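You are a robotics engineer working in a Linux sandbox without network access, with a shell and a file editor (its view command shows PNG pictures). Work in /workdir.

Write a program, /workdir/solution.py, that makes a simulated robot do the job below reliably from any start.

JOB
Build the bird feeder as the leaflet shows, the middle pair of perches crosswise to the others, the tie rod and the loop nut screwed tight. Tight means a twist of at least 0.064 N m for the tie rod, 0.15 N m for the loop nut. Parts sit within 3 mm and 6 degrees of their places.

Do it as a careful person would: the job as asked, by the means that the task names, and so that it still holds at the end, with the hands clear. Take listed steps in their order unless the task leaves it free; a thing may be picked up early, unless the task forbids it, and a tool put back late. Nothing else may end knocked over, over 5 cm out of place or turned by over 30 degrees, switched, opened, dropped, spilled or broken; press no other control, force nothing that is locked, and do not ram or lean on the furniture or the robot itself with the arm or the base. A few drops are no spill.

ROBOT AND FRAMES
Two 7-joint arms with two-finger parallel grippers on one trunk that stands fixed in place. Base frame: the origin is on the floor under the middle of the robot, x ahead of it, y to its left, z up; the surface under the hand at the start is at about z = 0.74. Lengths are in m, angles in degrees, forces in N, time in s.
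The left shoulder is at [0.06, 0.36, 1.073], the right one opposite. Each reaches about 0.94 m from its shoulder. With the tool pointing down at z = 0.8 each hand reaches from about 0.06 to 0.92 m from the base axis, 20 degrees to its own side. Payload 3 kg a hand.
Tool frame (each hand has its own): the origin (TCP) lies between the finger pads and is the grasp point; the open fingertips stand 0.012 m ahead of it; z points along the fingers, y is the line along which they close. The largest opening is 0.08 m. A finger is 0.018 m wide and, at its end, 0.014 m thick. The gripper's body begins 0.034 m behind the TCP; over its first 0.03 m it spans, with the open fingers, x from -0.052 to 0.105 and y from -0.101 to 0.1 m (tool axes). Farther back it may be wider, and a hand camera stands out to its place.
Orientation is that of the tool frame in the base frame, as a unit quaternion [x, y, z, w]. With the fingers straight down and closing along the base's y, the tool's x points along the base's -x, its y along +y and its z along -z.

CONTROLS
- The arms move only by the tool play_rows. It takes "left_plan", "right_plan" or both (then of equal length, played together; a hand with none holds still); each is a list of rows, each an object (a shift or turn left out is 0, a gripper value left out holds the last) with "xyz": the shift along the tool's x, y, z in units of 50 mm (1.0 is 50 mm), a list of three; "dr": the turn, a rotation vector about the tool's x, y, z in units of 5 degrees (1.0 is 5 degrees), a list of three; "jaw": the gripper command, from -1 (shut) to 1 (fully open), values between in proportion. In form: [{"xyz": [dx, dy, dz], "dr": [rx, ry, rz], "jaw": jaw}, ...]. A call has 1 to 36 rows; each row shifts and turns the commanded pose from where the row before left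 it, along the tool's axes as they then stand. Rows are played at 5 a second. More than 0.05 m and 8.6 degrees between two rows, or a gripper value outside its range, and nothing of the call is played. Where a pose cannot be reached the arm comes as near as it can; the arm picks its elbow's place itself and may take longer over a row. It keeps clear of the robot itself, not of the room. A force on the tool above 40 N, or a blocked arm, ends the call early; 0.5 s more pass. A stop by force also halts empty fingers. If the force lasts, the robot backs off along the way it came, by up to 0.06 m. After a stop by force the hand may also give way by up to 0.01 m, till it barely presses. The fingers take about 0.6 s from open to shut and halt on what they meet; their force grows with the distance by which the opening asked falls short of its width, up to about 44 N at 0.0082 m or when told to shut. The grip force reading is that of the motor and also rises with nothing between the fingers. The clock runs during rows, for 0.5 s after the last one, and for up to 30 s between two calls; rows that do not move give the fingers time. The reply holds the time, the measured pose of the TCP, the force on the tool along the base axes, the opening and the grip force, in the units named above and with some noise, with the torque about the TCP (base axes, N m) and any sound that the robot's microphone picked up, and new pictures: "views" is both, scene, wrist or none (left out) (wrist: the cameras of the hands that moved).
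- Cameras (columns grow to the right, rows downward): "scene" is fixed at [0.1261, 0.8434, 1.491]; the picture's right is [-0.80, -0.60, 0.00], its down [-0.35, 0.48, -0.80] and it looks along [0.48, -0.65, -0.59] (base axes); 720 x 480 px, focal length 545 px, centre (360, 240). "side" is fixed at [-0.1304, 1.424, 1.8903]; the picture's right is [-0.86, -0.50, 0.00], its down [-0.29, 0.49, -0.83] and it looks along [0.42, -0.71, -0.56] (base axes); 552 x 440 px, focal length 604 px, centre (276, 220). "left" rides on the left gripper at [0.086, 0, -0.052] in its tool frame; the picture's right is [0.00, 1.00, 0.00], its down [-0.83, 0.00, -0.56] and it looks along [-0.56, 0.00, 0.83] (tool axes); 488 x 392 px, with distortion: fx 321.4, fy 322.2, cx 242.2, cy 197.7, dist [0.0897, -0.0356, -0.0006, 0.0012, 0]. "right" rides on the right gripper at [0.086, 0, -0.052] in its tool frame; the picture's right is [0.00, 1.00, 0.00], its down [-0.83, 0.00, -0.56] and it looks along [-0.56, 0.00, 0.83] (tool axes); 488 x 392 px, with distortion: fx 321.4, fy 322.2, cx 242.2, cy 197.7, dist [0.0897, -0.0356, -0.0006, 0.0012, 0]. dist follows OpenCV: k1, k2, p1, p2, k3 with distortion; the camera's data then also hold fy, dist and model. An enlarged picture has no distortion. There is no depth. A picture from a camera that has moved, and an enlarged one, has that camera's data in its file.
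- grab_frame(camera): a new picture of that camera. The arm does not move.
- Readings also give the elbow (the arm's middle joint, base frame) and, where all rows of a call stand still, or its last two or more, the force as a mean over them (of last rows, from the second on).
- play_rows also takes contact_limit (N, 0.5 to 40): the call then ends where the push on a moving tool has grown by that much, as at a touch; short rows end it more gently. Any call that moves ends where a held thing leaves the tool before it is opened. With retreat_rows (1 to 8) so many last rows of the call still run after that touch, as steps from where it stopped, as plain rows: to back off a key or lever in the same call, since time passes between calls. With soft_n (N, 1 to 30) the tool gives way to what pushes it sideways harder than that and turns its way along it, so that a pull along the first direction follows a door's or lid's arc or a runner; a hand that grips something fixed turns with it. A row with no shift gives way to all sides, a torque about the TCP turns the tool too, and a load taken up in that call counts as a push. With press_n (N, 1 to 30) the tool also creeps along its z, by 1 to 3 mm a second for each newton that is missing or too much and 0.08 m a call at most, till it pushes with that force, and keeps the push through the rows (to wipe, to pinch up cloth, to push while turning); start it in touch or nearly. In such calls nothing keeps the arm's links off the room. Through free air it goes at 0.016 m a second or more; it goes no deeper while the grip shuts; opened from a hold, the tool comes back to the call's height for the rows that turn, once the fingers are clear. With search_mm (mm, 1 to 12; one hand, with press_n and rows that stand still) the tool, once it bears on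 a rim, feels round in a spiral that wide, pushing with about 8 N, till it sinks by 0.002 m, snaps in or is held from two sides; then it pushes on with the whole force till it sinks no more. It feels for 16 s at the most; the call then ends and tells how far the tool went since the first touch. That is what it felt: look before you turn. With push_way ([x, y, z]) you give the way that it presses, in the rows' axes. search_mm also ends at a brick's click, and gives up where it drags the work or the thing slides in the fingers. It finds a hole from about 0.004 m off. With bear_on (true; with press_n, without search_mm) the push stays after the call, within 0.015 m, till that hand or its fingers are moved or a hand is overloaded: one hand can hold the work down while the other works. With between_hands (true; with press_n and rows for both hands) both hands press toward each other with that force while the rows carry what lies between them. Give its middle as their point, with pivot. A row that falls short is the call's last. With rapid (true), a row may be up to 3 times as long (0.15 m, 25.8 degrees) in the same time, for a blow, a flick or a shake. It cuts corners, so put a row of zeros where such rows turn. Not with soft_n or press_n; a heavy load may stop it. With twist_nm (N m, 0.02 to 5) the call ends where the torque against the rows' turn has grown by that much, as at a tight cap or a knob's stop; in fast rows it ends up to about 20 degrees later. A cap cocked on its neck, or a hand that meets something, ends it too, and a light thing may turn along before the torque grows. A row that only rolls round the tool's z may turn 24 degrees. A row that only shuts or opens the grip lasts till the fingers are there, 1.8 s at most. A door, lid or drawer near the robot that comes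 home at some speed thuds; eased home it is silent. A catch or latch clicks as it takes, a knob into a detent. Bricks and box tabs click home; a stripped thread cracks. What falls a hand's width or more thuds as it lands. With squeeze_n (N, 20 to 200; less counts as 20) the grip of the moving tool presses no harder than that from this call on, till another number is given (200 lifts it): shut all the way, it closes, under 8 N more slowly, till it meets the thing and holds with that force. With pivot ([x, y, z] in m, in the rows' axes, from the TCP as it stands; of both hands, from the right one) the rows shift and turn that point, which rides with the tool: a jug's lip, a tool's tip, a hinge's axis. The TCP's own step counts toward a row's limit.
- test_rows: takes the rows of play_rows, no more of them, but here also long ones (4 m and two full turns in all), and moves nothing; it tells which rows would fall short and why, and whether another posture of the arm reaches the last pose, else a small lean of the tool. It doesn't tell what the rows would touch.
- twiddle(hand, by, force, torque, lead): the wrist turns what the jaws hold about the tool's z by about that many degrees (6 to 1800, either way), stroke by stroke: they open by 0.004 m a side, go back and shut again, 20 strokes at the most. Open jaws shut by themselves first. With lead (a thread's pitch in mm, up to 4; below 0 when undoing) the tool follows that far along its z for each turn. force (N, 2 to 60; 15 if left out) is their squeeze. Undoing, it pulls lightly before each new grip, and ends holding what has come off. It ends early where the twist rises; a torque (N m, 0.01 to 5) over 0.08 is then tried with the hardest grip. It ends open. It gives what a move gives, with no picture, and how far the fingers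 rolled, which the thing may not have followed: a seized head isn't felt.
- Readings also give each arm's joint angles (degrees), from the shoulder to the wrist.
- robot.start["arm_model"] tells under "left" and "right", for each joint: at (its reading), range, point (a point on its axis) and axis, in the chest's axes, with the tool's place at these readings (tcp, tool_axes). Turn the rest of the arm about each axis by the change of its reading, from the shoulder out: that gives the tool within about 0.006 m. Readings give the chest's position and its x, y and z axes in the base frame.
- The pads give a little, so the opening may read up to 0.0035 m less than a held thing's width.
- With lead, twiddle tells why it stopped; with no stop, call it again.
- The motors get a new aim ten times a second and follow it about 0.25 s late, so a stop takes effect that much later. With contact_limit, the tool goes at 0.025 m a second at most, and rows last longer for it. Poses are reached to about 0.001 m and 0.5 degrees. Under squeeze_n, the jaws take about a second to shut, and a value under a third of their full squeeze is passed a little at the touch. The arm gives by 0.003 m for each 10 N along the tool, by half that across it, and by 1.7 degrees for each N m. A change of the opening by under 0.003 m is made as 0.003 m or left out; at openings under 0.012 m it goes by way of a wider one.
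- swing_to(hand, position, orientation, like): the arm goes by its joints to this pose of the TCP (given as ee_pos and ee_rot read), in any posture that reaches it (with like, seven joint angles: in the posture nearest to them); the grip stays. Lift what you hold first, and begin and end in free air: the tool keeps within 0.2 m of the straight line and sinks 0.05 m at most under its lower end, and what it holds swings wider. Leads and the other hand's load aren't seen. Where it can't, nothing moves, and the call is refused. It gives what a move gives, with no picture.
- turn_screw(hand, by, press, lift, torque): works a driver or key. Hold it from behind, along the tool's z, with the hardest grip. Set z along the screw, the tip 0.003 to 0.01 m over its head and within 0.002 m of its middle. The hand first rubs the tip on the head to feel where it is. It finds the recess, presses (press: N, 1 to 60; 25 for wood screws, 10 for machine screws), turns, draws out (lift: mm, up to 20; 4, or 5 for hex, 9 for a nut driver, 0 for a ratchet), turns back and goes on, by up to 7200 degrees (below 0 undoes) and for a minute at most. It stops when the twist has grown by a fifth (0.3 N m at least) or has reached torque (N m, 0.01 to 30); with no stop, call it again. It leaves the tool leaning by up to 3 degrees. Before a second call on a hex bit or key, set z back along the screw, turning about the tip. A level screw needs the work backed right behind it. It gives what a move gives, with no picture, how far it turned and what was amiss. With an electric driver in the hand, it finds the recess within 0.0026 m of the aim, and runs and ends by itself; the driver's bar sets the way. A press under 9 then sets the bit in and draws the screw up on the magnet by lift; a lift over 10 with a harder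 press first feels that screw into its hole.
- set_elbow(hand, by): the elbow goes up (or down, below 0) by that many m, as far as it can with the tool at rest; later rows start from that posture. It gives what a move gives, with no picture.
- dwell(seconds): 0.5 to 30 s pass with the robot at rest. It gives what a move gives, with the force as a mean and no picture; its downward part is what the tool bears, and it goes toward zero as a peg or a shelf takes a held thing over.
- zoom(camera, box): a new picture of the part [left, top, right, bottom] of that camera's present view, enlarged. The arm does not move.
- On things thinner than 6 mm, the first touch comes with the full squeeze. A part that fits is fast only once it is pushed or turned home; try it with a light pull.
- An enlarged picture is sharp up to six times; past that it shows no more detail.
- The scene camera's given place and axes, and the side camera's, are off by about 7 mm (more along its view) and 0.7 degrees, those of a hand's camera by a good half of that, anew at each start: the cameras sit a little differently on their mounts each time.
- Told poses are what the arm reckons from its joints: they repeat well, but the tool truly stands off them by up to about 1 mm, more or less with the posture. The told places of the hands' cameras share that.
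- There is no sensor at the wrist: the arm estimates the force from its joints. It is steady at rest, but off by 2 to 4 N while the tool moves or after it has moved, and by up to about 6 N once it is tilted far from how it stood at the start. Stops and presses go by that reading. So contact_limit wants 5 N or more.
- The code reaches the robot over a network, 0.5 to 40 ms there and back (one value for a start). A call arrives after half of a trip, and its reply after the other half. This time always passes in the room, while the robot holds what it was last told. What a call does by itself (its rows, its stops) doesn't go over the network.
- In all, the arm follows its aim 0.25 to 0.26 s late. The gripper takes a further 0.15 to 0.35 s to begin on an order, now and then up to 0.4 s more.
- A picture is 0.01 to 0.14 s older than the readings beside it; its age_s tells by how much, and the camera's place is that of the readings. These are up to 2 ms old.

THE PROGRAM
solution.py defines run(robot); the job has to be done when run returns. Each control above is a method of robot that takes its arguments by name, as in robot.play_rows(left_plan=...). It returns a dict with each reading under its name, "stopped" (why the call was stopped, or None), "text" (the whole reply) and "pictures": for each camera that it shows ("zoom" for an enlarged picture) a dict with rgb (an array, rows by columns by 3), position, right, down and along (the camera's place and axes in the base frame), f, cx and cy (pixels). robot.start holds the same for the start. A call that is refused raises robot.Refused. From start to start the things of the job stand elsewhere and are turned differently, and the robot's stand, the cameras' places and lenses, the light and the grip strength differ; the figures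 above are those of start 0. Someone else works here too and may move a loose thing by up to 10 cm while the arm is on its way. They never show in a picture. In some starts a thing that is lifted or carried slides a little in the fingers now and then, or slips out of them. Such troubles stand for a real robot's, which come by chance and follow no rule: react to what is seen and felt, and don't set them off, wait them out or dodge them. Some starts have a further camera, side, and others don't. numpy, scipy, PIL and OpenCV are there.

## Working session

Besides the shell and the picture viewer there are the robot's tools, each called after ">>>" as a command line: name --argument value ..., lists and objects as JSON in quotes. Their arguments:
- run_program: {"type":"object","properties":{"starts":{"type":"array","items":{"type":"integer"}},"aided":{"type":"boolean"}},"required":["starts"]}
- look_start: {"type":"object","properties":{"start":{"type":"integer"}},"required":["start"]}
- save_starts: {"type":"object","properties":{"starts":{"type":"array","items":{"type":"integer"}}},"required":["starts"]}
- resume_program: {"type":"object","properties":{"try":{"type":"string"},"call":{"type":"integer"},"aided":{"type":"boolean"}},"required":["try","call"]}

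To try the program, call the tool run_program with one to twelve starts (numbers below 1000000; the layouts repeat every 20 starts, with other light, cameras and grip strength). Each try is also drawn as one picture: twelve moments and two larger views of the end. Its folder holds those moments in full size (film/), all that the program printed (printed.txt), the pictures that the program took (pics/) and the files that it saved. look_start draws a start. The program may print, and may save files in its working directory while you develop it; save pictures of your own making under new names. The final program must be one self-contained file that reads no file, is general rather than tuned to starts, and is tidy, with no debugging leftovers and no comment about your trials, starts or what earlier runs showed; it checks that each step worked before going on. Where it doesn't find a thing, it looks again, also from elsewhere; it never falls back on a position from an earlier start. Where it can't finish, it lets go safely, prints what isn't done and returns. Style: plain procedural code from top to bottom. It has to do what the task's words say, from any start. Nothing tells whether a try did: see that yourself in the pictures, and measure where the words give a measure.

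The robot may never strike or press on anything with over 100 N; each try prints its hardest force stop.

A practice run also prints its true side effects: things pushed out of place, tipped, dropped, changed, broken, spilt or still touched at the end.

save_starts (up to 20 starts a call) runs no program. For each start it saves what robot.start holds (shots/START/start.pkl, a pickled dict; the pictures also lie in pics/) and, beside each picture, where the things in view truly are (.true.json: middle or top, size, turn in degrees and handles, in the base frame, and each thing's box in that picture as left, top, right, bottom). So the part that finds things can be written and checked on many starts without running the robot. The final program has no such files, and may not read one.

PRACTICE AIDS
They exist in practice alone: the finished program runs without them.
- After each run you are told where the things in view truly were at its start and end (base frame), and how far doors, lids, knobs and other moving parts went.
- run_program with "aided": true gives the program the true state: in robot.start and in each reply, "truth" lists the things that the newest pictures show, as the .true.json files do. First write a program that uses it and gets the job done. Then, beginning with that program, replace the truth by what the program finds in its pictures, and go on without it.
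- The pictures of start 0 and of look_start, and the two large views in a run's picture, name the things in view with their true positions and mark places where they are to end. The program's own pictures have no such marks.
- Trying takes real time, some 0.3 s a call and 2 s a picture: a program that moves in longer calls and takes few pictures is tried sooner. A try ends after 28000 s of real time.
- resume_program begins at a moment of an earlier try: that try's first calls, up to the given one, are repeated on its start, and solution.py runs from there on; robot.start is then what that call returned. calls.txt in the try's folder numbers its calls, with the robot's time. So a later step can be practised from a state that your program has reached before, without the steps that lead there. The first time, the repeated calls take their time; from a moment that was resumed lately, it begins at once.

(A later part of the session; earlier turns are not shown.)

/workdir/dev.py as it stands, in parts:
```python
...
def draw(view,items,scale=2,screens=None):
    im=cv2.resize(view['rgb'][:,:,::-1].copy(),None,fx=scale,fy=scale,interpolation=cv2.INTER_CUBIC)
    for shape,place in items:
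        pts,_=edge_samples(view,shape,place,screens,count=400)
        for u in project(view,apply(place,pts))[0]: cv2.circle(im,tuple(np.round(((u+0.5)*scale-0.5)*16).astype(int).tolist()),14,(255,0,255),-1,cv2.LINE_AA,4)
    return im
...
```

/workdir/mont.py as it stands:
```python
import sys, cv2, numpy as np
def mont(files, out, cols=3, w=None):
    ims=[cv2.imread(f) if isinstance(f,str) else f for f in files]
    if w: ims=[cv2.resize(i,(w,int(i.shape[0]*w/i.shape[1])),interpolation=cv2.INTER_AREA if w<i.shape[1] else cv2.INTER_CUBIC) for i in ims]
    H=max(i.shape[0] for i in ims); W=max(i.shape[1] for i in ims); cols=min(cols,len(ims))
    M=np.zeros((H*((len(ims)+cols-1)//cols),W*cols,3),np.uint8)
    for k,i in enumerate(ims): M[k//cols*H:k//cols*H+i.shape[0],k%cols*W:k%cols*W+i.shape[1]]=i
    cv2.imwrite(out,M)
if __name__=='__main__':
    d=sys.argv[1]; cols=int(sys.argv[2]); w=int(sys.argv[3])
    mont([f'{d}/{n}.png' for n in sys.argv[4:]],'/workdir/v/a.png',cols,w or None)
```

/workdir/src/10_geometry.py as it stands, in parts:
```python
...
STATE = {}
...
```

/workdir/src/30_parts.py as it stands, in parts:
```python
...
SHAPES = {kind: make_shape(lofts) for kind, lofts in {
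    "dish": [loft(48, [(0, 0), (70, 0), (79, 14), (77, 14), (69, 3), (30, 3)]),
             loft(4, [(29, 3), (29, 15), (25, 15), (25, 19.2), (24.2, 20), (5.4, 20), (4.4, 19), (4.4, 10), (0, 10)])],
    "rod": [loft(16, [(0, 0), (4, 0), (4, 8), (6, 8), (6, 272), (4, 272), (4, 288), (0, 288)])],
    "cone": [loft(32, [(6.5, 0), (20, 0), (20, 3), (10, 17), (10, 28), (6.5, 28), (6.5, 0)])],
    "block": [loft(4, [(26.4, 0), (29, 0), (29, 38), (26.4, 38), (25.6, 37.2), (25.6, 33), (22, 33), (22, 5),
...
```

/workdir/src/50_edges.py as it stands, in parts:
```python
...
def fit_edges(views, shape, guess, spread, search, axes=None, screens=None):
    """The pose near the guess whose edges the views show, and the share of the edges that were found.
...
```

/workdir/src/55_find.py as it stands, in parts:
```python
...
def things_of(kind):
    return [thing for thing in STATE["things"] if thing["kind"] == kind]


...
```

```bash
cd /workdir && cat src/60_look.py; cat dev.py
```

```text
# ---------------------------------------------------------------- looking with the hand cameras

def photograph(robot, hand, points=None):
    """A view without distortion from a hand's camera: of all that it sees, or enlarged round some points."""
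    focal, centre, size = STATE["lens", hand]
    middle, half = size / 2, size / 2
    if points is not None:
        pixels = project({"pose": tool_pose(hand) @ CAMERA @ STATE["mount", hand], "f": focal, "centre": centre}, points)[0]
        low, high = np.clip(pixels.min(0), 0, size), np.clip(pixels.max(0), 0, size)
        half = size / 2 * np.clip(np.max((high - low + 24) / size) * 1.15, 0.22, 1.0)
        middle = np.clip((low + high) / 2, half, size - half)
    picture = robot.zoom(camera=hand, box=np.r_[middle - half, middle + half].tolist())["pictures"]["zoom"]
    axes = Rotation.from_matrix(np.array([picture["right"], picture["down"], picture["along"]]).T).as_matrix()
    told = pose(picture["position"], axes)
    return {"rgb": picture["rgb"], "f": picture["f"], "centre": np.array([picture["cx"], picture["cy"]]) - 0.5,
            "told": told, "pose": told @ STATE["mount", hand], "hand": hand,
            "screens": apply(tool_pose(hand), box_triangles(hand_boxes(gap(hand))[:4]))}


def corners_of(things):
    return np.concatenate([apply(thing["pose"], SHAPES[thing["kind"]]["corners"]) for thing in things])


def look_at(robot, hands, point, distances, tilts, yaws=range(0, 360, 30), away_from=()):
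    """Brings a camera to face a point with nothing high in between, unlike some earlier views; gives its hand."""
    tools = [shift(*point) @ place @ shift(*-(CAMERA @ (0, 0, distance, 1))[:3])
             for distance in distances for tilt in tilts for place in (tool(yaw, tilt) for yaw in yaws)]
    tree = surroundings()
    choices = []
    for hand in hands:
        for cost, number, goal in workable(hand, [[place] for place in tools], hand_boxes(gap(hand)), tree, 0.02):
            eye = (tools[number] @ CAMERA)[:3, 3]
            sight = np.linspace(point + 0.07 * unit(eye - point), eye, 20)
            cost += 2 * (tree.query(sight)[0].min() < 0.02)
            cost += sum(2 * (unit(eye - point) @ unit(view["pose"][:3, 3] - point) > 0.93) for view in away_from)
            choices.append((0.5 * cost + 2 * detour(hand, goal) + 0.6 * hands.index(hand), hand, goal))
    for _, hand, goal in sorted(choices, key=lambda choice: choice[0])[:4]:
        try:
            travel(robot, hand, goal)
            return hand
        except Hitch as hitch:
            print("Looking from elsewhere:", hitch)
    raise Hitch("no camera can be brought to look there")


def sweep(robot, offset=(0.0, 0.0)):
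    """Wide views of the whole table."""
    views = []
    for hand, side in (("left", 1), ("right", -1)):
        set_opening(robot, hand, 0.079)
        for x, y in ((0.68, 0.14), (0.68, 0.42), (0.38, 0.46), (0.38, 0.14)):
            try:
                look_at(robot, [hand], np.array([x + offset[0], side * (y + offset[1]), TABLE]), (0.5,), (-28, -14),
                        range(0, 360, 45))
                views.append(photograph(robot, hand))
            except Hitch as hitch:
                print("A view is left out:", hitch)
    return views


def calibrate(hand, views, dish):
    """Finds how the camera sits on its mount, and where the dish is, from views of the dish."""
    prior = np.diag(1 / np.r_[[0.004] * 3, np.radians([0.5] * 3), 0.02, 0.02, 0.0007, np.radians([0.05, 0.05, 5])])
    amounts, guess = np.zeros(12), dish["pose"]
    for search in (0.012, 0.002):
        rows, values = [prior], [-prior @ amounts]
        for view in views:
            place, share = fit_edges([view], SHAPES["dish"], dish["pose"], (0.008, 0.008, 0.008, 1, 1, 3), search,
                                     screens=view["screens"])
            if share < 0.4:
                continue
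            matrix = edge_equations(view, place, *edge_samples(view, SHAPES["dish"], place, view["screens"]), 1.8)[0]
            spread = np.linalg.inv(matrix.T @ matrix + np.eye(6)) + np.diag(np.r_[[0.0004] * 3, [0.002] * 3] ** 2)
            weights = np.linalg.cholesky(np.linalg.inv(spread)).T
            axes, lever = view["pose"][:3, :3], np.cross(np.eye(3), place[:3, 3] - view["pose"][:3, 3])
            rows.append(weights @ np.block([[-axes, lever @ axes, np.eye(3), np.zeros((3, 3))],
                                            [np.zeros((3, 3)), -axes, np.zeros((3, 3)), np.eye(3)]]))
            values.append(weights @ np.r_[place[:3, 3] - dish["pose"][:3, 3],
                                          rotation_vector(place[:3, :3] @ dish["pose"][:3, :3].T)])
        amounts = amounts + np.linalg.lstsq(np.vstack(rows), np.concatenate(values), rcond=None)[0]
        misfit = np.vstack(rows[1:] or [prior]) @ np.linalg.lstsq(np.vstack(rows), np.concatenate(values), rcond=None)[0]
        misfit = np.abs(misfit - np.concatenate(values[1:] or values)).max()
        STATE["mount", hand] = twist(amounts[:6])
        dish["pose"] = pose(guess[:3, 3] + amounts[6:9], twist(amounts[6:])[:3, :3] @ guess[:3, :3])
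        for view in views:
            view["pose"] = view["told"] @ STATE["mount", hand]
    STATE["dbg"] = (len(rows) - 1, misfit, amounts)
    return len(rows) > 3 and misfit < 6


def level(place):
    """The pose of a thing that stands upright on the table."""
    return shift(*place[:2, 3], TABLE) @ turn("z", heading(place))


def calibrate_on_dish(robot, hand):
    for _ in range(3):
        dish = find(robot, "dish")[0]
        STATE["mount", hand], dish["pose"], views = np.eye(4), level(dish["pose"]), []
        for yaw, tilt, distance in ((0, -30, 0.33), (90, -5, 0.19), (180, -34, 0.2), (270, -5, 0.19), (0, 10, 0.17)):
            try:
                look_at(robot, [hand], dish["pose"][:3, 3] + 0.02 * UP, (distance, distance + 0.06), (tilt, tilt - 15),
                        (yaw - 30, yaw, yaw + 30))
                views.append(photograph(robot, hand, corners_of([dish])))
            except Hitch as hitch:
                print("A view is left out:", hitch)
        if calibrate(hand, views, dish):
            return
        STATE["mount", hand] = np.eye(4)
        forget(dish)
    raise Hitch(f"the {hand} camera's views of the dish don't agree")


def find(robot, kind):
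    """The loose things of a kind; if none is known, the table is searched, from other places each time."""
    for offset in ((0.0, 0.0), (-0.08, 0.1), (0.08, -0.1), None):
        things = [thing for thing in things_of(kind) if not thing.get("built")]
        if things:
            return things
        if offset:
            for view in sweep(robot, offset):
                update_things(view)
    raise Hitch(f"no {kind} is to be seen")


def survey(robot):
    """Finds the leaflet, the rack and the parts, from high over them all, and calibrates the cameras."""
    views = []
    for offset in ((0.0, 0.0), (0.07, -0.08), (-0.07, 0.08)):
        views += sweep(robot, offset)
        if not things_of("leaflet"):
            find_leaflet(views)
        if not things_of("rack"):
            find_rack(views)
        if things_of("leaflet") and things_of("rack"):
            break
    for view in views:
        update_things(view, ("green",))
    STATE["floor"] = TABLE + 0.055
    for hand in HANDS[::-1]:
        calibrate_on_dish(robot, hand)
    for view in views:
        view["pose"] = view["told"] @ STATE["mount", view["hand"]]
    for rack in things_of("rack"):
        rack["pose"] = level(fit_edges(views, SHAPES["rack"], rack["pose"], (0.01, 0.01, 0.001, 0.2, 0.2, 3), 0.012)[0])
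        things_of("rod")[0]["pose"] = rack["pose"] @ shift(z=0.004)
    STATE["things"] = [t for t in STATE["things"] if t["kind"] != "block"]
    for view in views:
        update_things(view)
    STATE["floor"] = TABLE
    STATE["area"] = Delaunay([thing["pose"][:2, 3] for thing in STATE["things"] if thing["kind"] != "leaflet"])


def begin(robot):
    STATE.clear()
    STATE.update(things=[], now=robot.start, floor=TABLE + ROD_TOP + 0.02, wall=1.0)
    set_up_arms(robot.start)
    for hand, side in (("left", 1), ("right", -1)):
        picture = robot.start["pictures"][hand]
        STATE["lens", hand] = picture["f"], np.array([picture["cx"], picture["cy"]]), np.array(picture["rgb"].shape[1::-1])
        STATE["mount", hand] = np.eye(4)
        STATE["home", hand] = reach_paths(hand, [[shift(0.33, 0.58 * side, 1.17) @ tool(0)]], surroundings())[0][0]


import pickle, glob, sys, os, time, json
for f in sorted(glob.glob('/workdir/src/*.py')): exec(compile(open(f).read(),f,'exec'))
from mont import mont
np.set_printoptions(precision=4,suppress=True,linewidth=160)
def loadraw(p): return pickle.load(open(p+'.pkl','rb'))
def rawview(p):
    c=loadraw(p); A=np.array([c['right'],c['down'],c['along']]).T; U,_,V=np.linalg.svd(A)
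    return dict(rgb=c['rgb'],f=c['f'],centre=np.array([c['cx'],c['cy']])-0.5,pose=pose(c['position'],U@V),raw=c)
def draw(view,items,scale=2,screens=None):
    im=cv2.resize(view['rgb'][:,:,::-1].copy(),None,fx=scale,fy=scale,interpolation=cv2.INTER_CUBIC)
    for shape,place in items:
        pts,_=edge_samples(view,shape,place,screens,count=400)
        for u in project(view,apply(place,pts))[0]: cv2.circle(im,tuple(np.round(((u+0.5)*scale-0.5)*16).astype(int).tolist()),14,(255,0,255),-1,cv2.LINE_AA,4)
    return im
def sview(p):
    c=loadraw(p); v=rawview(p); r=c['read']
    if 'dist' in c:
        K=np.array([[c['f'],0,c['cx']-.5],[0,c['fy'],c['cy']-.5],[0,0,1]]); K2=K.copy(); K2[0,0]=K2[1,1]=v['f']=c['f']*1.05
        v['rgb']=cv2.undistort(c['rgb'],K,np.array(c['dist'],float),None,K2)
    T={h:pose(r[h+'_ee_pos'],Rotation.from_quat(r[h+'_ee_rot']).as_matrix()) for h in HANDS}
    h=min(HANDS,key=lambda h:np.linalg.norm((T[h]@CAMERA)[:3,3]-v['pose'][:3,3])); v['hand']=h; v['wide']=v['f']<450; v['tool']=T[h]
    v['screens']=apply(T[h],box_triangles(hand_boxes(r[h+'_finger_gap'])[:4])); return v
def truth(n):
    T={}
    for f in glob.glob(f'shots/{n}/pics/*.true.json'):
        for t in json.load(open(f))['things']: T[t['name'],tuple(t['centre'])]=t
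    return list(T.values())
NAMES={'feeder dish':'dish','tie rod':'rod','perch':'perch','seed tube':'tube','port block':'block','seed cone':'cone','feeder roof':'roof','loop nut':'nut'}
def true_thing(t):
    k=NAMES[t['name']]; R=turn('z',t['yaw'])@(turn('x',180) if t['tilt']>150 else turn('y',t['tilt']) if k=='perch' else np.eye(4))
    return dict(kind=k,pose=shift(*t['centre'])@R@shift(*-SHAPES[k]['middle']),score=1.0)
def true_world(n):
    STATE.clear(); STATE['floor']=TABLE; st=pickle.load(open(f'shots/{n}/start.pkl','rb')); set_up_arms(st)
    STATE['things']=[true_thing(t) for t in truth(n)]; rod=things_of('rod')[0]; rod['standing']=True
    yaw=[heading(p['pose']) for p in things_of('perch') if lean_of(p['pose'])<3]; yaw=np.degrees(np.angle(np.sum(np.exp(1j*np.radians(yaw)))))-90
    STATE['things'].append(dict(kind='rack',fixed=True,pose=shift(*rod['pose'][:2,3],TABLE)@turn('z',yaw)))
    x=max(max(t['pose'][0,3] for t in STATE['things'] if t['pose'][1,3]>0.05)+0.06,rod['pose'][0,3]+0.08)
    STATE['things'].append(dict(kind='leaflet',fixed=True,pose=shift(x,0.3,TABLE))); STATE['wall']=x+0.25
    return st
```

>>> run_program --starts '[0,2,6,8,10]' --aided true

```text
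start 0: the program ran to its end; ended at 62 s after 39 calls; force stops 0; side effects: none; picture: runs/015_start0/film.png
truly, at the start (base frame, m): feeder dish middle [0.595, 0.028, 0.75], turned 173.0 degrees; seed cone middle [0.492, 0.382, 0.754], turned 149.0 degrees; port block middle [0.38, 0.133, 0.759], turned -79.0 degrees; perch middle [0.73, -0.099, 0.746], turned 173.0 degrees; perch middle [0.632, -0.17, 0.761], turned 179.0 degrees; seed tube middle [0.38, 0.28, 0.765], turned 109.0 degrees; port block middle [0.48, 0.233, 0.759], turned -104.0 degrees; perch middle [0.632, -0.206, 0.761], turned 179.0 degrees; perch middle [0.631, -0.242, 0.761], turned 179.0 degrees; seed tube middle [0.407, 0.404, 0.765], turned 107.0 degrees; port block middle [0.615, 0.203, 0.759], turned -148.0 degrees; perch middle [0.631, -0.278, 0.761], turned 179.0 degrees; perch middle [0.63, -0.314, 0.761], turned 179.0 degrees; seed tube middle [0.571, 0.369, 0.765], turned -57.0 degrees; feeder roof middle [0.448, -0.159, 0.76], turned -12.0 degrees; tie rod middle [0.652, -0.361, 0.888], turned -91.0 degrees
truly, at the end (base frame, m): feeder dish middle [0.595, 0.028, 0.75], turned 173.0 degrees; seed cone middle [0.492, 0.382, 0.754], turned 149.0 degrees; port block middle [0.38, 0.133, 0.759], turned -79.0 degrees; perch middle [0.73, -0.099, 0.746], turned 173.0 degrees; perch middle [0.632, -0.17, 0.761], turned 179.0 degrees; seed tube middle [0.38, 0.28, 0.765], turned 109.0 degrees; port block middle [0.48, 0.233, 0.759], turned -104.0 degrees; perch middle [0.632, -0.206, 0.761], turned 179.0 degrees; perch middle [0.631, -0.242, 0.761], turned 179.0 degrees; seed tube middle [0.407, 0.404, 0.765], turned 107.0 degrees; port block middle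 [0.615, 0.203, 0.759], turned -148.0 degrees; perch middle [0.631, -0.278, 0.761], turned 179.0 degrees; perch middle [0.63, -0.314, 0.761], turned 179.0 degrees; seed tube middle [0.571, 0.369, 0.765], turned -57.0 degrees; feeder roof middle [0.448, -0.159, 0.76], turned -12.0 degrees; tie rod middle [0.652, -0.361, 0.888], turned -91.0 degrees
[44s c28 v13] calib right True 5 2.1 [-2.2  1.3  2. ] [ 0.24 -0.26 -0.02] [0.5947 0.0287 0.7403] err [-0.3  0.7  0.3] lean 0.0/0 yaw -6.8/173.0
[62s c39 v18] calib left True 5 2.4 [-3.7  0.4  4.3] [0.07 0.11 0.03] [0.5947 0.0288 0.7403] err [-0.3  0.8  0.3] lean 0.0/0 yaw -7.1/173.0
[62s c39 v18]     leaflet [0.833 0.351 0.873] lean 2 yaw -11 s 0.74
[62s c39 v18]     rack [ 0.641 -0.249  0.77 ] lean 0 yaw 89 s 0.59
[62s c39 v18]     rod [ 0.649 -0.362  0.888] lean 0 yaw 89 s 0.59
[62s c39 v18]     dish [0.591 0.025 0.75 ] lean 0 yaw -8 s 0.59
[62s c39 v18]     block [0.478 0.232 0.758] lean 0 yaw 75 s 0.41
[62s c39 v18]     block [0.612 0.201 0.758] lean 0 yaw 31 s 0.46
[62s c39 v18]     cone [0.491 0.379 0.754] lean 0 yaw -2 s 0.80
[62s c39 v18]     perch [ 0.629 -0.172  0.761] lean 2 yaw 177 s 0.61
[62s c39 v18]     perch [ 0.726 -0.101  0.746] lean 13 yaw 170 s 0.64
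[62s c39 v18]     tube [0.568 0.368 0.765] lean 0 yaw 33 s 0.70
[62s c39 v18]     tube [0.406 0.402 0.765] lean 0 yaw 17 s 0.78
[62s c39 v18]     block [0.378 0.133 0.758] lean 0 yaw 101 s 0.52
[62s c39 v18]     tube [0.379 0.279 0.765] lean 0 yaw 19 s 0.59
[62s c39 v18]     roof [ 0.446 -0.159  0.757] lean 0 yaw 78 s 0.85
[62s c39 v18]     perch [ 0.627 -0.315  0.761] lean 2 yaw 179 s 0.77
[62s c39 v18]     perch [ 0.625 -0.276  0.761] lean 2 yaw 177 s 0.62
[62s c39 v18]     perch [ 0.629 -0.241  0.761] lean 2 yaw 180 s 0.86
[62s c39 v18]     perch [ 0.628 -0.208  0.761] lean 2 yaw 178 s 0.60
[62s c39 v18]     nut [ 0.435 -0.385  0.749] lean 105 yaw 83 s 0.73
[62s c39 v18]     tube [ 0.136 -0.464  0.765] lean 90 yaw 179 s 0.34
[62s c39 v18] checkpoint survey cpu 32 real 109

start 2: the program ran to its end; ended at 66 s after 41 calls; force stops 0; side effects: none; picture: runs/015_start2/film.png
truly, at the start (base frame, m): feeder dish middle [0.664, 0.045, 0.75], turned -10.0 degrees; seed cone middle [0.483, 0.389, 0.754], turned -168.0 degrees; port block middle [0.441, 0.234, 0.759], turned 166.0 degrees; perch middle [0.832, 0.037, 0.746], turned 86.0 degrees; perch middle [0.614, -0.124, 0.761], turned 170.0 degrees; seed tube middle [0.785, 0.345, 0.765], turned 77.0 degrees; port block middle [0.655, 0.201, 0.759], turned -90.0 degrees; perch middle [0.608, -0.16, 0.761], turned 170.0 degrees; perch middle [0.601, -0.195, 0.761], turned 170.0 degrees; seed tube middle [0.547, 0.273, 0.765], turned 133.0 degrees; port block middle [0.491, 0.026, 0.759], turned 66.0 degrees; perch middle [0.595, -0.231, 0.761], turned 170.0 degrees; perch middle [0.616, -0.436, 0.746], turned -13.0 degrees; seed tube middle [0.765, 0.187, 0.765], turned 149.0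 degrees; feeder roof middle [0.469, -0.203, 0.76], turned 85.0 degrees; tie rod middle [0.603, -0.316, 0.888], turned -100.0 degrees
truly, at the end (base frame, m): feeder dish middle [0.664, 0.045, 0.75], turned -10.0 degrees; seed cone middle [0.483, 0.389, 0.754], turned -168.0 degrees; port block middle [0.441, 0.234, 0.759], turned 166.0 degrees; perch middle [0.832, 0.037, 0.746], turned 86.0 degrees; perch middle [0.614, -0.124, 0.761], turned 170.0 degrees; seed tube middle [0.785, 0.345, 0.765], turned 77.0 degrees; port block middle [0.655, 0.201, 0.759], turned -90.0 degrees; perch middle [0.608, -0.16, 0.761], turned 170.0 degrees; perch middle [0.601, -0.195, 0.761], turned 170.0 degrees; seed tube middle [0.547, 0.273, 0.765], turned 133.0 degrees; port block middle [0.491, 0.026, 0.759], turned 66.0 degrees; perch middle [0.595, -0.231, 0.761], turned 170.0 degrees; perch middle [0.616, -0.436, 0.746], turned -13.0 degrees; seed tube middle [0.765, 0.187, 0.765], turned 149.0 degrees; feeder roof middle [0.469, -0.203, 0.76], turned 85.0 degrees; tie rod middle [0.603, -0.316, 0.888], turned -100.0 degrees
[48s c29 v13] calib right True 5 5.3 [-5.7  3.   9.3] [ 0.22 -0.17  0.08] [0.6641 0.0453 0.7409] err [0.1 0.3 0.9] lean 0.0/0 yaw -10.1/-10.0
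[66s c41 v18] calib left True 5 3.0 [-2.8 -6.1  2.2] [-0.22  0.23 -0.03] [0.6645 0.045  0.7396] err [ 0.5  0.  -0.4] lean 0.0/0 yaw -10.2/-10.0
[66s c41 v18]     leaflet [0.935 0.263 0.877] lean 0 yaw -0 s 0.71
[66s c41 v18]     rack [ 0.612 -0.203  0.77 ] lean 0 yaw 80 s 0.76
[66s c41 v18]     rod [ 0.602 -0.316  0.888] lean 0 yaw 80 s 0.76
[66s c41 v18]     dish [0.661 0.044 0.75 ] lean 0 yaw -8 s 0.75
[66s c41 v18]     block [0.49  0.026 0.758] lean 0 yaw 66 s 0.51
[66s c41 v18]     cone [0.482 0.386 0.754] lean 0 yaw -2 s 0.62
[66s c41 v18]     perch [ 0.612 -0.124  0.761] lean 2 yaw 170 s 0.62
[66s c41 v18]     perch [ 0.606 -0.16   0.761] lean 2 yaw 169 s 0.68
[66s c41 v18]     perch [0.829 0.034 0.746] lean 13 yaw 84 s 0.53
[66s c41 v18]     tube [0.784 0.345 0.766] lean 90 yaw 167 s 0.80
[66s c41 v18]     tube [0.762 0.184 0.766] lean 90 yaw 60 s 0.81
[66s c41 v18]     tube [0.549 0.273 0.766] lean 1 yaw 43 s 0.75
[66s c41 v18]     block [0.653 0.201 0.759] lean 0 yaw 90 s 0.41
[66s c41 v18]     block [0.44  0.233 0.759] lean 0 yaw 165 s 0.30
[66s c41 v18]     roof [ 0.469 -0.202  0.759] lean 0 yaw 85 s 0.93
[66s c41 v18]     perch [0.369 0.375 0.746] lean 13 yaw 84 s 0.48
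[66s c41 v18]     perch [ 0.6   -0.194  0.76 ] lean 2 yaw 171 s 0.61
[66s c41 v18]     nut [ 0.862 -0.338  0.749] lean 105 yaw 159 s 0.62
[66s c41 v18]     perch [ 0.594 -0.23   0.76 ] lean 2 yaw 171 s 0.66
[66s c41 v18]     perch [ 0.615 -0.434  0.746] lean 13 yaw -10 s 0.61
[66s c41 v18] checkpoint survey cpu 29 real 110

start 6: the program ran to its end; ended at 146 s after 80 calls; force stops 0; side effects: none; picture: runs/015_start6/film.png
truly, at the start (base frame, m): feeder dish middle [0.614, 0.254, 0.75], turned 1.0 degrees; seed cone middle [0.605, 0.507, 0.754], turned -43.0 degrees; port block middle [0.382, 0.329, 0.759], turned -67.0 degrees; perch middle [0.611, -0.021, 0.746], turned -24.0 degrees; perch middle [0.727, -0.075, 0.761], turned 164.0 degrees; seed tube middle [0.449, 0.465, 0.765], turned 126.0 degrees; port block middle [0.496, 0.639, 0.759], turned -115.0 degrees; perch middle [0.717, -0.109, 0.761], turned 164.0 degrees; perch middle [0.707, -0.144, 0.761], turned 164.0 degrees; seed tube middle [0.463, 0.173, 0.765], turned 154.0 degrees; port block middle [0.626, 0.072, 0.759], turned 18.0 degrees; perch middle [0.697, -0.178, 0.761], turned 164.0 degrees; perch middle [0.686, -0.213, 0.761], turned 164.0 degrees; seed tube middle [0.386, 0.551, 0.765], turned -175.0 degrees; feeder roof middle [0.428, 0.002, 0.76], turned 56.0 degrees; tie rod middle [0.695, -0.264, 0.888], turned -106.0 degrees
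truly, at the end (base frame, m): feeder dish middle [0.614, 0.254, 0.75], turned 1.0 degrees; seed cone middle [0.605, 0.507, 0.754], turned -43.0 degrees; port block middle [0.382, 0.329, 0.759], turned -67.0 degrees; perch middle [0.611, -0.021, 0.746], turned -24.0 degrees; perch middle [0.727, -0.075, 0.761], turned 164.0 degrees; seed tube middle [0.449, 0.465, 0.765], turned 126.0 degrees; port block middle [0.496, 0.639, 0.759], turned -115.0 degrees; perch middle [0.717, -0.109, 0.761], turned 164.0 degrees; perch middle [0.707, -0.144, 0.761], turned 164.0 degrees; seed tube middle [0.463, 0.173, 0.765], turned 154.0 degrees; port block middle [0.626, 0.072, 0.759], turned 18.0 degrees; perch middle [0.697, -0.178, 0.761], turned 164.0 degrees; perch middle [0.686, -0.213, 0.761], turned 164.0 degrees; seed tube middle [0.386, 0.551, 0.765], turned -175.0 degrees; feeder roof middle [0.428, 0.002, 0.76], turned 56.0 degrees; tie rod middle [0.695, -0.264, 0.888], turned -106.0 degrees
A view is left out: no camera can be brought to look there
[45s c26 v12] calib right False 0 0.0 [0. 0. 0.] [0. 0. 0.] [0.6144 0.2521 0.74  ] err [ 0.4 -1.9  0. ] lean 0.0/0 yaw 1.7/1.0
A view is left out: no camera can be brought to look there
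[99s c53 v24] calib right False 0 0.0 [0. 0. 0.] [0. 0. 0.] [0.6139 0.2521 0.74  ] err [-0.1 -1.9  0. ] lean 0.0/0 yaw 90.5/1.0
A view is left out: no camera can be brought to look there
[146s c80 v36] calib right False 1 0.4 [0.1 2.3 9.4] [-0.35  0.09 -0.03] [0.6088 0.2544 0.7403] err [-5.2  0.4  0.3] lean 0.0/0 yaw 1.5/1.0
Traceback (most recent call last):
  File "solution.py", line 1208, in run
    try: survey(robot)
         ~~~~~~^^^^^^^
  File "solution.py", line 1141, in survey
    calibrate_on_dish(robot, hand)
    ~~~~~~~~~~~~~~~~~^^^^^^^^^^^^^
  File "solution.py", line 1111, in calibrate_on_dish
    raise Hitch(f"the {hand} camera's views of the dish don't agree")
<run_path>.Hitch: the right camera's views of the dish don't agree

[146s c80 v36]     leaflet [0.825 0.4   0.88 ] lean 0 yaw 11 s 0.71
[146s c80 v36]     rack [ 0.718 -0.161  0.77 ] lean 0 yaw 74 s 0.50
[146s c80 v36]     rod [ 0.697 -0.273  0.888] lean 0 yaw 74 s 0.50
[146s c80 v36]     block [0.627 0.079 0.76 ] lean 0 yaw 19 s 0.46
[146s c80 v36]     block [0.498 0.637 0.76 ] lean 0 yaw 65 s 0.36
[146s c80 v36]     block [0.384 0.323 0.759] lean 0 yaw 113 s 0.44
[146s c80 v36]     roof [ 0.427 -0.003  0.764] lean 1 yaw 56 s 0.93
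[146s c80 v36]     perch [ 0.724 -0.133  0.746] lean 13 yaw 172 s 0.57
[146s c80 v36]     perch [ 0.728 -0.084  0.761] lean 2 yaw 163 s 0.60
[146s c80 v36]     cone [0.609 0.504 0.755] lean 0 yaw 1 s 0.78
[146s c80 v36]     tube [0.445 0.464 0.767] lean 0 yaw 36 s 0.78
[146s c80 v36]     tube [0.136 0.461 0.765] lean 90 yaw -179 s 0.40
[146s c80 v36]     perch [ 0.701 -0.179  0.761] lean 2 yaw 165 s 0.70
[146s c80 v36]     perch [ 0.719 -0.101  0.761] lean 2 yaw 163 s 0.58
[146s c80 v36]     perch [ 0.688 -0.208  0.762] lean 2 yaw 164 s 0.64
[146s c80 v36]     perch [ 0.733 -0.072  0.761] lean 2 yaw 163 s 0.62
[146s c80 v36]     tube [ 0.133 -0.469  0.765] lean 90 yaw 179 s 0.36
[146s c80 v36]     perch [ 0.707 -0.155  0.761] lean 2 yaw 166 s 0.52
[146s c80 v36]     tube [0.467 0.183 0.766] lean 1 yaw 63 s 0.57
[146s c80 v36]     nut [ 0.569 -0.288  0.749] lean 105 yaw 170 s 0.67
[146s c80 v36]     perch [ 0.623 -0.015  0.746] lean 13 yaw -24 s 0.47
[146s c80 v36] checkpoint survey cpu 39 real 164

start 8: the program ran to its end; ended at 56 s after 39 calls; force stops 0; side effects: none; picture: runs/015_start8/film.png
truly, at the start (base frame, m): feeder dish middle [0.536, 0.006, 0.75], turned -94.0 degrees; seed cone middle [0.392, 0.416, 0.754], turned -45.0 degrees; port block middle [0.355, 0.032, 0.759], turned 100.0 degrees; perch middle [0.373, -0.103, 0.746], turned 63.0 degrees; perch middle [0.663, -0.112, 0.761], turned -180.0 degrees; seed tube middle [0.445, 0.25, 0.765], turned -152.0 degrees; port block middle [0.328, 0.157, 0.759], turned -11.0 degrees; perch middle [0.663, -0.148, 0.761], turned -180.0 degrees; perch middle [0.663, -0.184, 0.761], turned -180.0 degrees; seed tube middle [0.478, 0.409, 0.765], turned -172.0 degrees;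 port block middle [0.638, 0.233, 0.759], turned -68.0 degrees; perch middle [0.592, -0.227, 0.75], turned -177.0 degrees; perch middle [0.521, -0.448, 0.746], turned 5.0 degrees; seed tube middle [0.587, 0.336, 0.765], turned -14.0 degrees; feeder roof middle [0.498, -0.177, 0.76], turned 84.0 degrees; tie rod middle [0.685, -0.303, 0.888], turned -90.0 degrees
truly, at the end (base frame, m): feeder dish middle [0.536, 0.006, 0.75], turned -94.0 degrees; seed cone middle [0.392, 0.416, 0.754], turned -45.0 degrees; port block middle [0.355, 0.032, 0.759], turned 100.0 degrees; perch middle [0.373, -0.103, 0.746], turned 63.0 degrees; perch middle [0.663, -0.112, 0.761], turned -180.0 degrees; seed tube middle [0.445, 0.25, 0.765], turned -152.0 degrees; port block middle [0.328, 0.157, 0.759], turned -11.0 degrees; perch middle [0.663, -0.148, 0.761], turned -180.0 degrees; perch middle [0.663, -0.184, 0.761], turned -180.0 degrees; seed tube middle [0.478, 0.409, 0.765], turned -172.0 degrees; port block middle [0.638, 0.233, 0.759], turned -68.0 degrees; perch middle [0.592, -0.227, 0.75], turned -177.0 degrees; perch middle [0.521, -0.448, 0.746], turned 5.0 degrees; seed tube middle [0.587, 0.336, 0.765], turned -14.0 degrees; feeder roof middle [0.498, -0.177, 0.76], turned 84.0 degrees; tie rod middle [0.685, -0.303, 0.888], turned -90.0 degrees
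[39s c28 v13] calib right True 5 1.9 [-1.5  2.2  2.6] [ 0.21 -0.29  0.06] [0.5363 0.0061 0.7406] err [0.3 0.1 0.6] lean 0.0/0 yaw -4.3/-94.0
[56s c39 v18] calib left True 5 2.5 [-1.8  0.3  7.6] [ 0.53 -0.11 -0.44] [0.5361 0.0066 0.7405] err [0.1 0.6 0.5] lean 0.0/0 yaw -3.7/-94.0
[56s c39 v18]     leaflet [0.805 0.272 0.883] lean 2 yaw -1 s 0.76
[56s c39 v18]     rack [ 0.676 -0.191  0.77 ] lean 0 yaw 90 s 0.71
[56s c39 v18]     rod [ 0.685 -0.304  0.888] lean 0 yaw 90 s 0.71
[56s c39 v18]     dish [0.534 0.003 0.751] lean 0 yaw -5 s 0.63
[56s c39 v18]     block [0.637 0.236 0.759] lean 0 yaw 113 s 0.65
[56s c39 v18]     perch [ 0.66  -0.185  0.761] lean 2 yaw 179 s 0.56
[56s c39 v18]     perch [ 0.672 -0.12   0.746] lean 13 yaw -171 s 0.63
[56s c39 v18]     perch [ 0.66  -0.149  0.761] lean 2 yaw 178 s 0.47
[56s c39 v18]     tube [0.588 0.338 0.766] lean 0 yaw 76 s 0.82
[56s c39 v18]     tube [0.474 0.411 0.767] lean 0 yaw 9 s 0.75
[56s c39 v18]     tube [0.443 0.252 0.766] lean 0 yaw 28 s 0.75
[56s c39 v18]     cone [0.388 0.417 0.754] lean 0 yaw -0 s 0.81
[56s c39 v18]     block [0.327 0.157 0.759] lean 0 yaw 170 s 0.57
[56s c39 v18]     block [0.354 0.029 0.759] lean 0 yaw 101 s 0.51
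[56s c39 v18]     roof [ 0.498 -0.177  0.758] lean 1 yaw 84 s 0.91
[56s c39 v18]     perch [ 0.373 -0.102  0.746] lean 13 yaw 65 s 0.55
[56s c39 v18]     perch [ 0.591 -0.233  0.746] lean 90 yaw -178 s 0.48
[56s c39 v18]     perch [ 0.667 -0.108  0.746] lean 13 yaw 176 s 0.66
[56s c39 v18]     block [ 0.789 -0.738  0.769] lean 90 yaw -44 s 0.48
[56s c39 v18]     perch [ 0.52  -0.447  0.746] lean 13 yaw 6 s 0.61
[56s c39 v18]     block [ 0.298 -0.751  0.769] lean 90 yaw -92 s 0.37
[56s c39 v18]     nut [ 0.347 -0.351  0.749] lean 105 yaw 116 s 0.74
[56s c39 v18] checkpoint survey cpu 27 real 89

start 10: the program ran to its end; ended at 64 s after 42 calls; force stops 0; side effects: none; picture: runs/015_start10/film.png
truly, at the start (base frame, m): feeder dish middle [0.49, 0.061, 0.75], turned -2.0 degrees; seed cone middle [0.495, 0.337, 0.754], turned -92.0 degrees; port block middle [0.63, 0.315, 0.759], turned 71.0 degrees; perch middle [0.624, -0.005, 0.746], turned 156.0 degrees; perch middle [0.707, -0.125, 0.761], turned -177.0 degrees; seed tube middle [0.618, 0.492, 0.765], turned 63.0 degrees; port block middle [0.499, 0.431, 0.759], turned 91.0 degrees; perch middle [0.745, -0.164, 0.757], turned -141.0 degrees; perch middle [0.703, -0.218, 0.761], turned -164.0 degrees; seed tube middle [0.482, 0.25, 0.765], turned 156.0 degrees; port block middle [0.72, 0.15, 0.759], turned -175.0 degrees; perch middle [0.713, -0.252, 0.761], turned -164.0 degrees; perch middle [0.723, -0.287, 0.761], turned -164.0 degrees; seed tube middle [0.743, 0.352, 0.765], turned -158.0 degrees; feeder roof middle [0.542, -0.209, 0.76], turned -165.0 degrees; tie rod middle [0.758, -0.325, 0.888], turned -74.0 degrees
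truly, at the end (base frame, m): feeder dish middle [0.49, 0.061, 0.75], turned -2.0 degrees; seed cone middle [0.495, 0.337, 0.754], turned -92.0 degrees; port block middle [0.63, 0.315, 0.759], turned 71.0 degrees; perch middle [0.624, -0.005, 0.746], turned 156.0 degrees; perch middle [0.707, -0.125, 0.761], turned -177.0 degrees; seed tube middle [0.618, 0.492, 0.765], turned 63.0 degrees; port block middle [0.499, 0.431, 0.759], turned 91.0 degrees; perch middle [0.745, -0.164, 0.757], turned -141.0 degrees; perch middle [0.703, -0.218, 0.761], turned -164.0 degrees; seed tube middle [0.482, 0.25, 0.765], turned 156.0 degrees; port block middle [0.72, 0.15, 0.759], turned -175.0 degrees; perch middle [0.713, -0.252, 0.761], turned -164.0 degrees; perch middle [0.723, -0.287, 0.761], turned -164.0 degrees; seed tube middle [0.743, 0.352, 0.765], turned -158.0 degrees; feeder roof middle [0.542, -0.209, 0.76], turned -165.0 degrees; tie rod middle [0.758, -0.325, 0.888], turned -74.0 degrees
[47s c30 v13] calib right True 5 2.1 [-0.3 -0.3  2. ] [0.05 0.25 0.22] [0.4909 0.0613 0.7401] err [0.9 0.3 0.1] lean 0.0/0 yaw -2.7/-2.0
[64s c42 v18] calib left True 5 3.0 [ 1.5  1.6 -0.9] [ 0.13  0.33 -0.15] [0.4906 0.0612 0.7395] err [ 0.6  0.2 -0.5] lean 0.0/0 yaw -2.3/-2.0
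[64s c42 v18]     leaflet [0.887 0.316 0.87 ] lean 2 yaw 3 s 0.76
[64s c42 v18]     rack [ 0.717 -0.219  0.77 ] lean 0 yaw 106 s 0.75
[64s c42 v18]     rod [ 0.758 -0.325  0.888] lean 0 yaw 106 s 0.75
[64s c42 v18]     dish [0.492 0.06  0.749] lean 1 yaw -3 s 0.71
[64s c42 v18]     block [0.723 0.15  0.758] lean 0 yaw 4 s 0.61
[64s c42 v18]     block [0.628 0.313 0.758] lean 0 yaw 70 s 0.51
[64s c42 v18]     roof [ 0.542 -0.209  0.758] lean 0 yaw 15 s 0.89
[64s c42 v18]     perch [ 0.624 -0.006  0.746] lean 13 yaw 153 s 0.62
[64s c42 v18]     tube [0.744 0.353 0.765] lean 0 yaw 22 s 0.63
[64s c42 v18]     tube [0.483 0.249 0.764] lean 0 yaw 66 s 0.53
[64s c42 v18]     block [0.499 0.429 0.758] lean 0 yaw 90 s 0.44
[64s c42 v18]     cone [0.495 0.335 0.753] lean 0 yaw -1 s 0.71
[64s c42 v18]     tube [0.617 0.492 0.765] lean 0 yaw 63 s 0.67
[64s c42 v18]     tube [0.14  0.466 0.765] lean 90 yaw -180 s 0.41
[64s c42 v18]     perch [ 0.724 -0.286  0.76 ] lean 2 yaw -163 s 0.69
[64s c42 v18]     perch [ 0.711 -0.252  0.761] lean 2 yaw -165 s 0.83
[64s c42 v18]     perch [ 0.703 -0.216  0.761] lean 2 yaw -166 s 0.76
[64s c42 v18]     perch [ 0.748 -0.162  0.746] lean 13 yaw -140 s 0.50
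[64s c42 v18]     block [ 0.809 -0.67   0.769] lean 90 yaw 138 s 0.49
[64s c42 v18]     nut [ 0.462 -0.334  0.749] lean 105 yaw 155 s 0.80
[64s c42 v18]     perch [ 0.718 -0.115  0.746] lean 13 yaw 171 s 0.59
[64s c42 v18]     block [ 0.371 -0.714  0.769] lean 90 yaw 96 s 0.43
[64s c42 v18]     tube [ 0.139 -0.463  0.765] lean 90 yaw 179 s 0.39
[64s c42 v18] checkpoint survey cpu 32 real 113
```

View /workdir/start0/pics/000_scene.png

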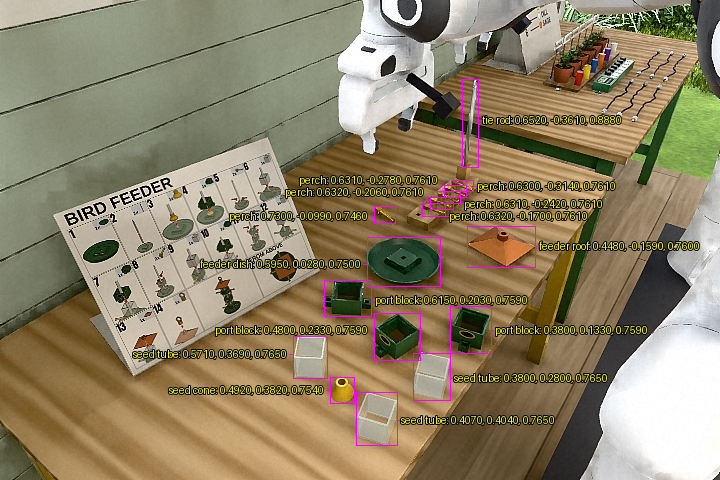

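```bash
cd /workdir
cat >> dev.py <<'E'
def load(run,n):
    d=pickle.load(open(f'runs/{run}/v{n:03d}.pkl','rb')); v=d['view']; v['rgb']=cv2.imdecode(v['rgb'],1)
    STATE.clear(); STATE.update(d['state']); v['truth']=d['truth']; return v
E
cat mont.py; ls runs/015_start6 | head -50
cat > t10.py <<'E'
from dev import *
ims=[]
for n in (9,10,11,12,21,22,33,34):
    v=load('015_start6',n); d=things_of('dish')[0]
    print(n,v['f'],v['rgb'].shape,v['pose'][:3,3],d['pose'][:3,3])
    p,s=fit_edges([v],SHAPES['dish'],d['pose'],(0.008,0.008,0.008,1,1,3),0.012,screens=v['screens']); print('  ',s,p[:3,3])
    ims.append(cv2.resize(draw(v,[(SHAPES['dish'],d['pose'])],1),(340,273)))
cv2.imwrite('v/a.png',np.vstack([np.hstack(ims[:4]),np.hstack(ims[4:])]))
E
python3 t10.py
```

```text
import sys, cv2, numpy as np
def mont(files, out, cols=3, w=None):
    ims=[cv2.imread(f) if isinstance(f,str) else f for f in files]
    if w: ims=[cv2.resize(i,(w,int(i.shape[0]*w/i.shape[1])),interpolation=cv2.INTER_AREA if w<i.shape[1] else cv2.INTER_CUBIC) for i in ims]
    H=max(i.shape[0] for i in ims); W=max(i.shape[1] for i in ims); cols=min(cols,len(ims))
    M=np.zeros((H*((len(ims)+cols-1)//cols),W*cols,3),np.uint8)
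    for k,i in enumerate(ims): M[k//cols*H:k//cols*H+i.shape[0],k%cols*W:k%cols*W+i.shape[1]]=i
    cv2.imwrite(out,M)
if __name__=='__main__':
    d=sys.argv[1]; cols=int(sys.argv[2]); w=int(sys.argv[3])
    mont([f'{d}/{n}.png' for n in sys.argv[4:]],'/workdir/v/a.png',cols,w or None)
calls.txt
cp_survey.pkl
film
film.png
pics
printed.txt
solution.py
v001.pkl
v002.pkl
v003.pkl
v004.pkl
v005.pkl
v006.pkl
v007.pkl
v008.pkl
v009.pkl
v010.pkl
v011.pkl
v012.pkl
v013.pkl
v014.pkl
v015.pkl
v016.pkl
v017.pkl
v018.pkl
v019.pkl
v020.pkl
v021.pkl
v022.pkl
v023.pkl
v024.pkl
v025.pkl
v026.pkl
v027.pkl
v028.pkl
v029.pkl
v030.pkl
v031.pkl
v032.pkl
v033.pkl
v034.pkl
v035.pkl
v036.pkl
9 547.3 (392, 488, 3) [0.5535 0.1456 0.9774] [0.6144 0.2521 0.74  ]
   0.2950075642965204 [0.6073 0.2529 0.7367]
10 530.5 (392, 488, 3) [0.5483 0.2514 1.0116] [0.6144 0.2521 0.74  ]
   0.2725880551301684 [0.6196 0.2567 0.7418]
11 401.8 (392, 488, 3) [0.638  0.2927 0.9435] [0.6144 0.2521 0.74  ]
   0.30362537764350456 [0.6117 0.247  0.7439]
12 560.2 (392, 488, 3) [0.475  0.1722 0.9239] [0.6144 0.2521 0.74  ]
   0.22325581395348837 [0.6085 0.2531 0.7345]
21 546.9 (392, 488, 3) [0.5521 0.1464 0.9773] [0.6139 0.2521 0.74  ]
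   0.2537764350453172 [0.6153 0.2456 0.7377]
22 529.2 (392, 488, 3) [0.5482 0.2519 1.0106] [0.6139 0.2521 0.74  ]
   0.2982998454404946 [0.6117 0.2462 0.739 ]
33 548.2 (392, 488, 3) [0.5517 0.1456 0.9776] [0.6132 0.2524 0.74  ]
   0.32779456193353473 [0.6072 0.2532 0.7358]
34 529.5 (392, 488, 3) [0.5479 0.2509 1.0115] [0.6132 0.2524 0.74  ]
   0.30709876543209874 [0.6116 0.2461 0.7394]
```

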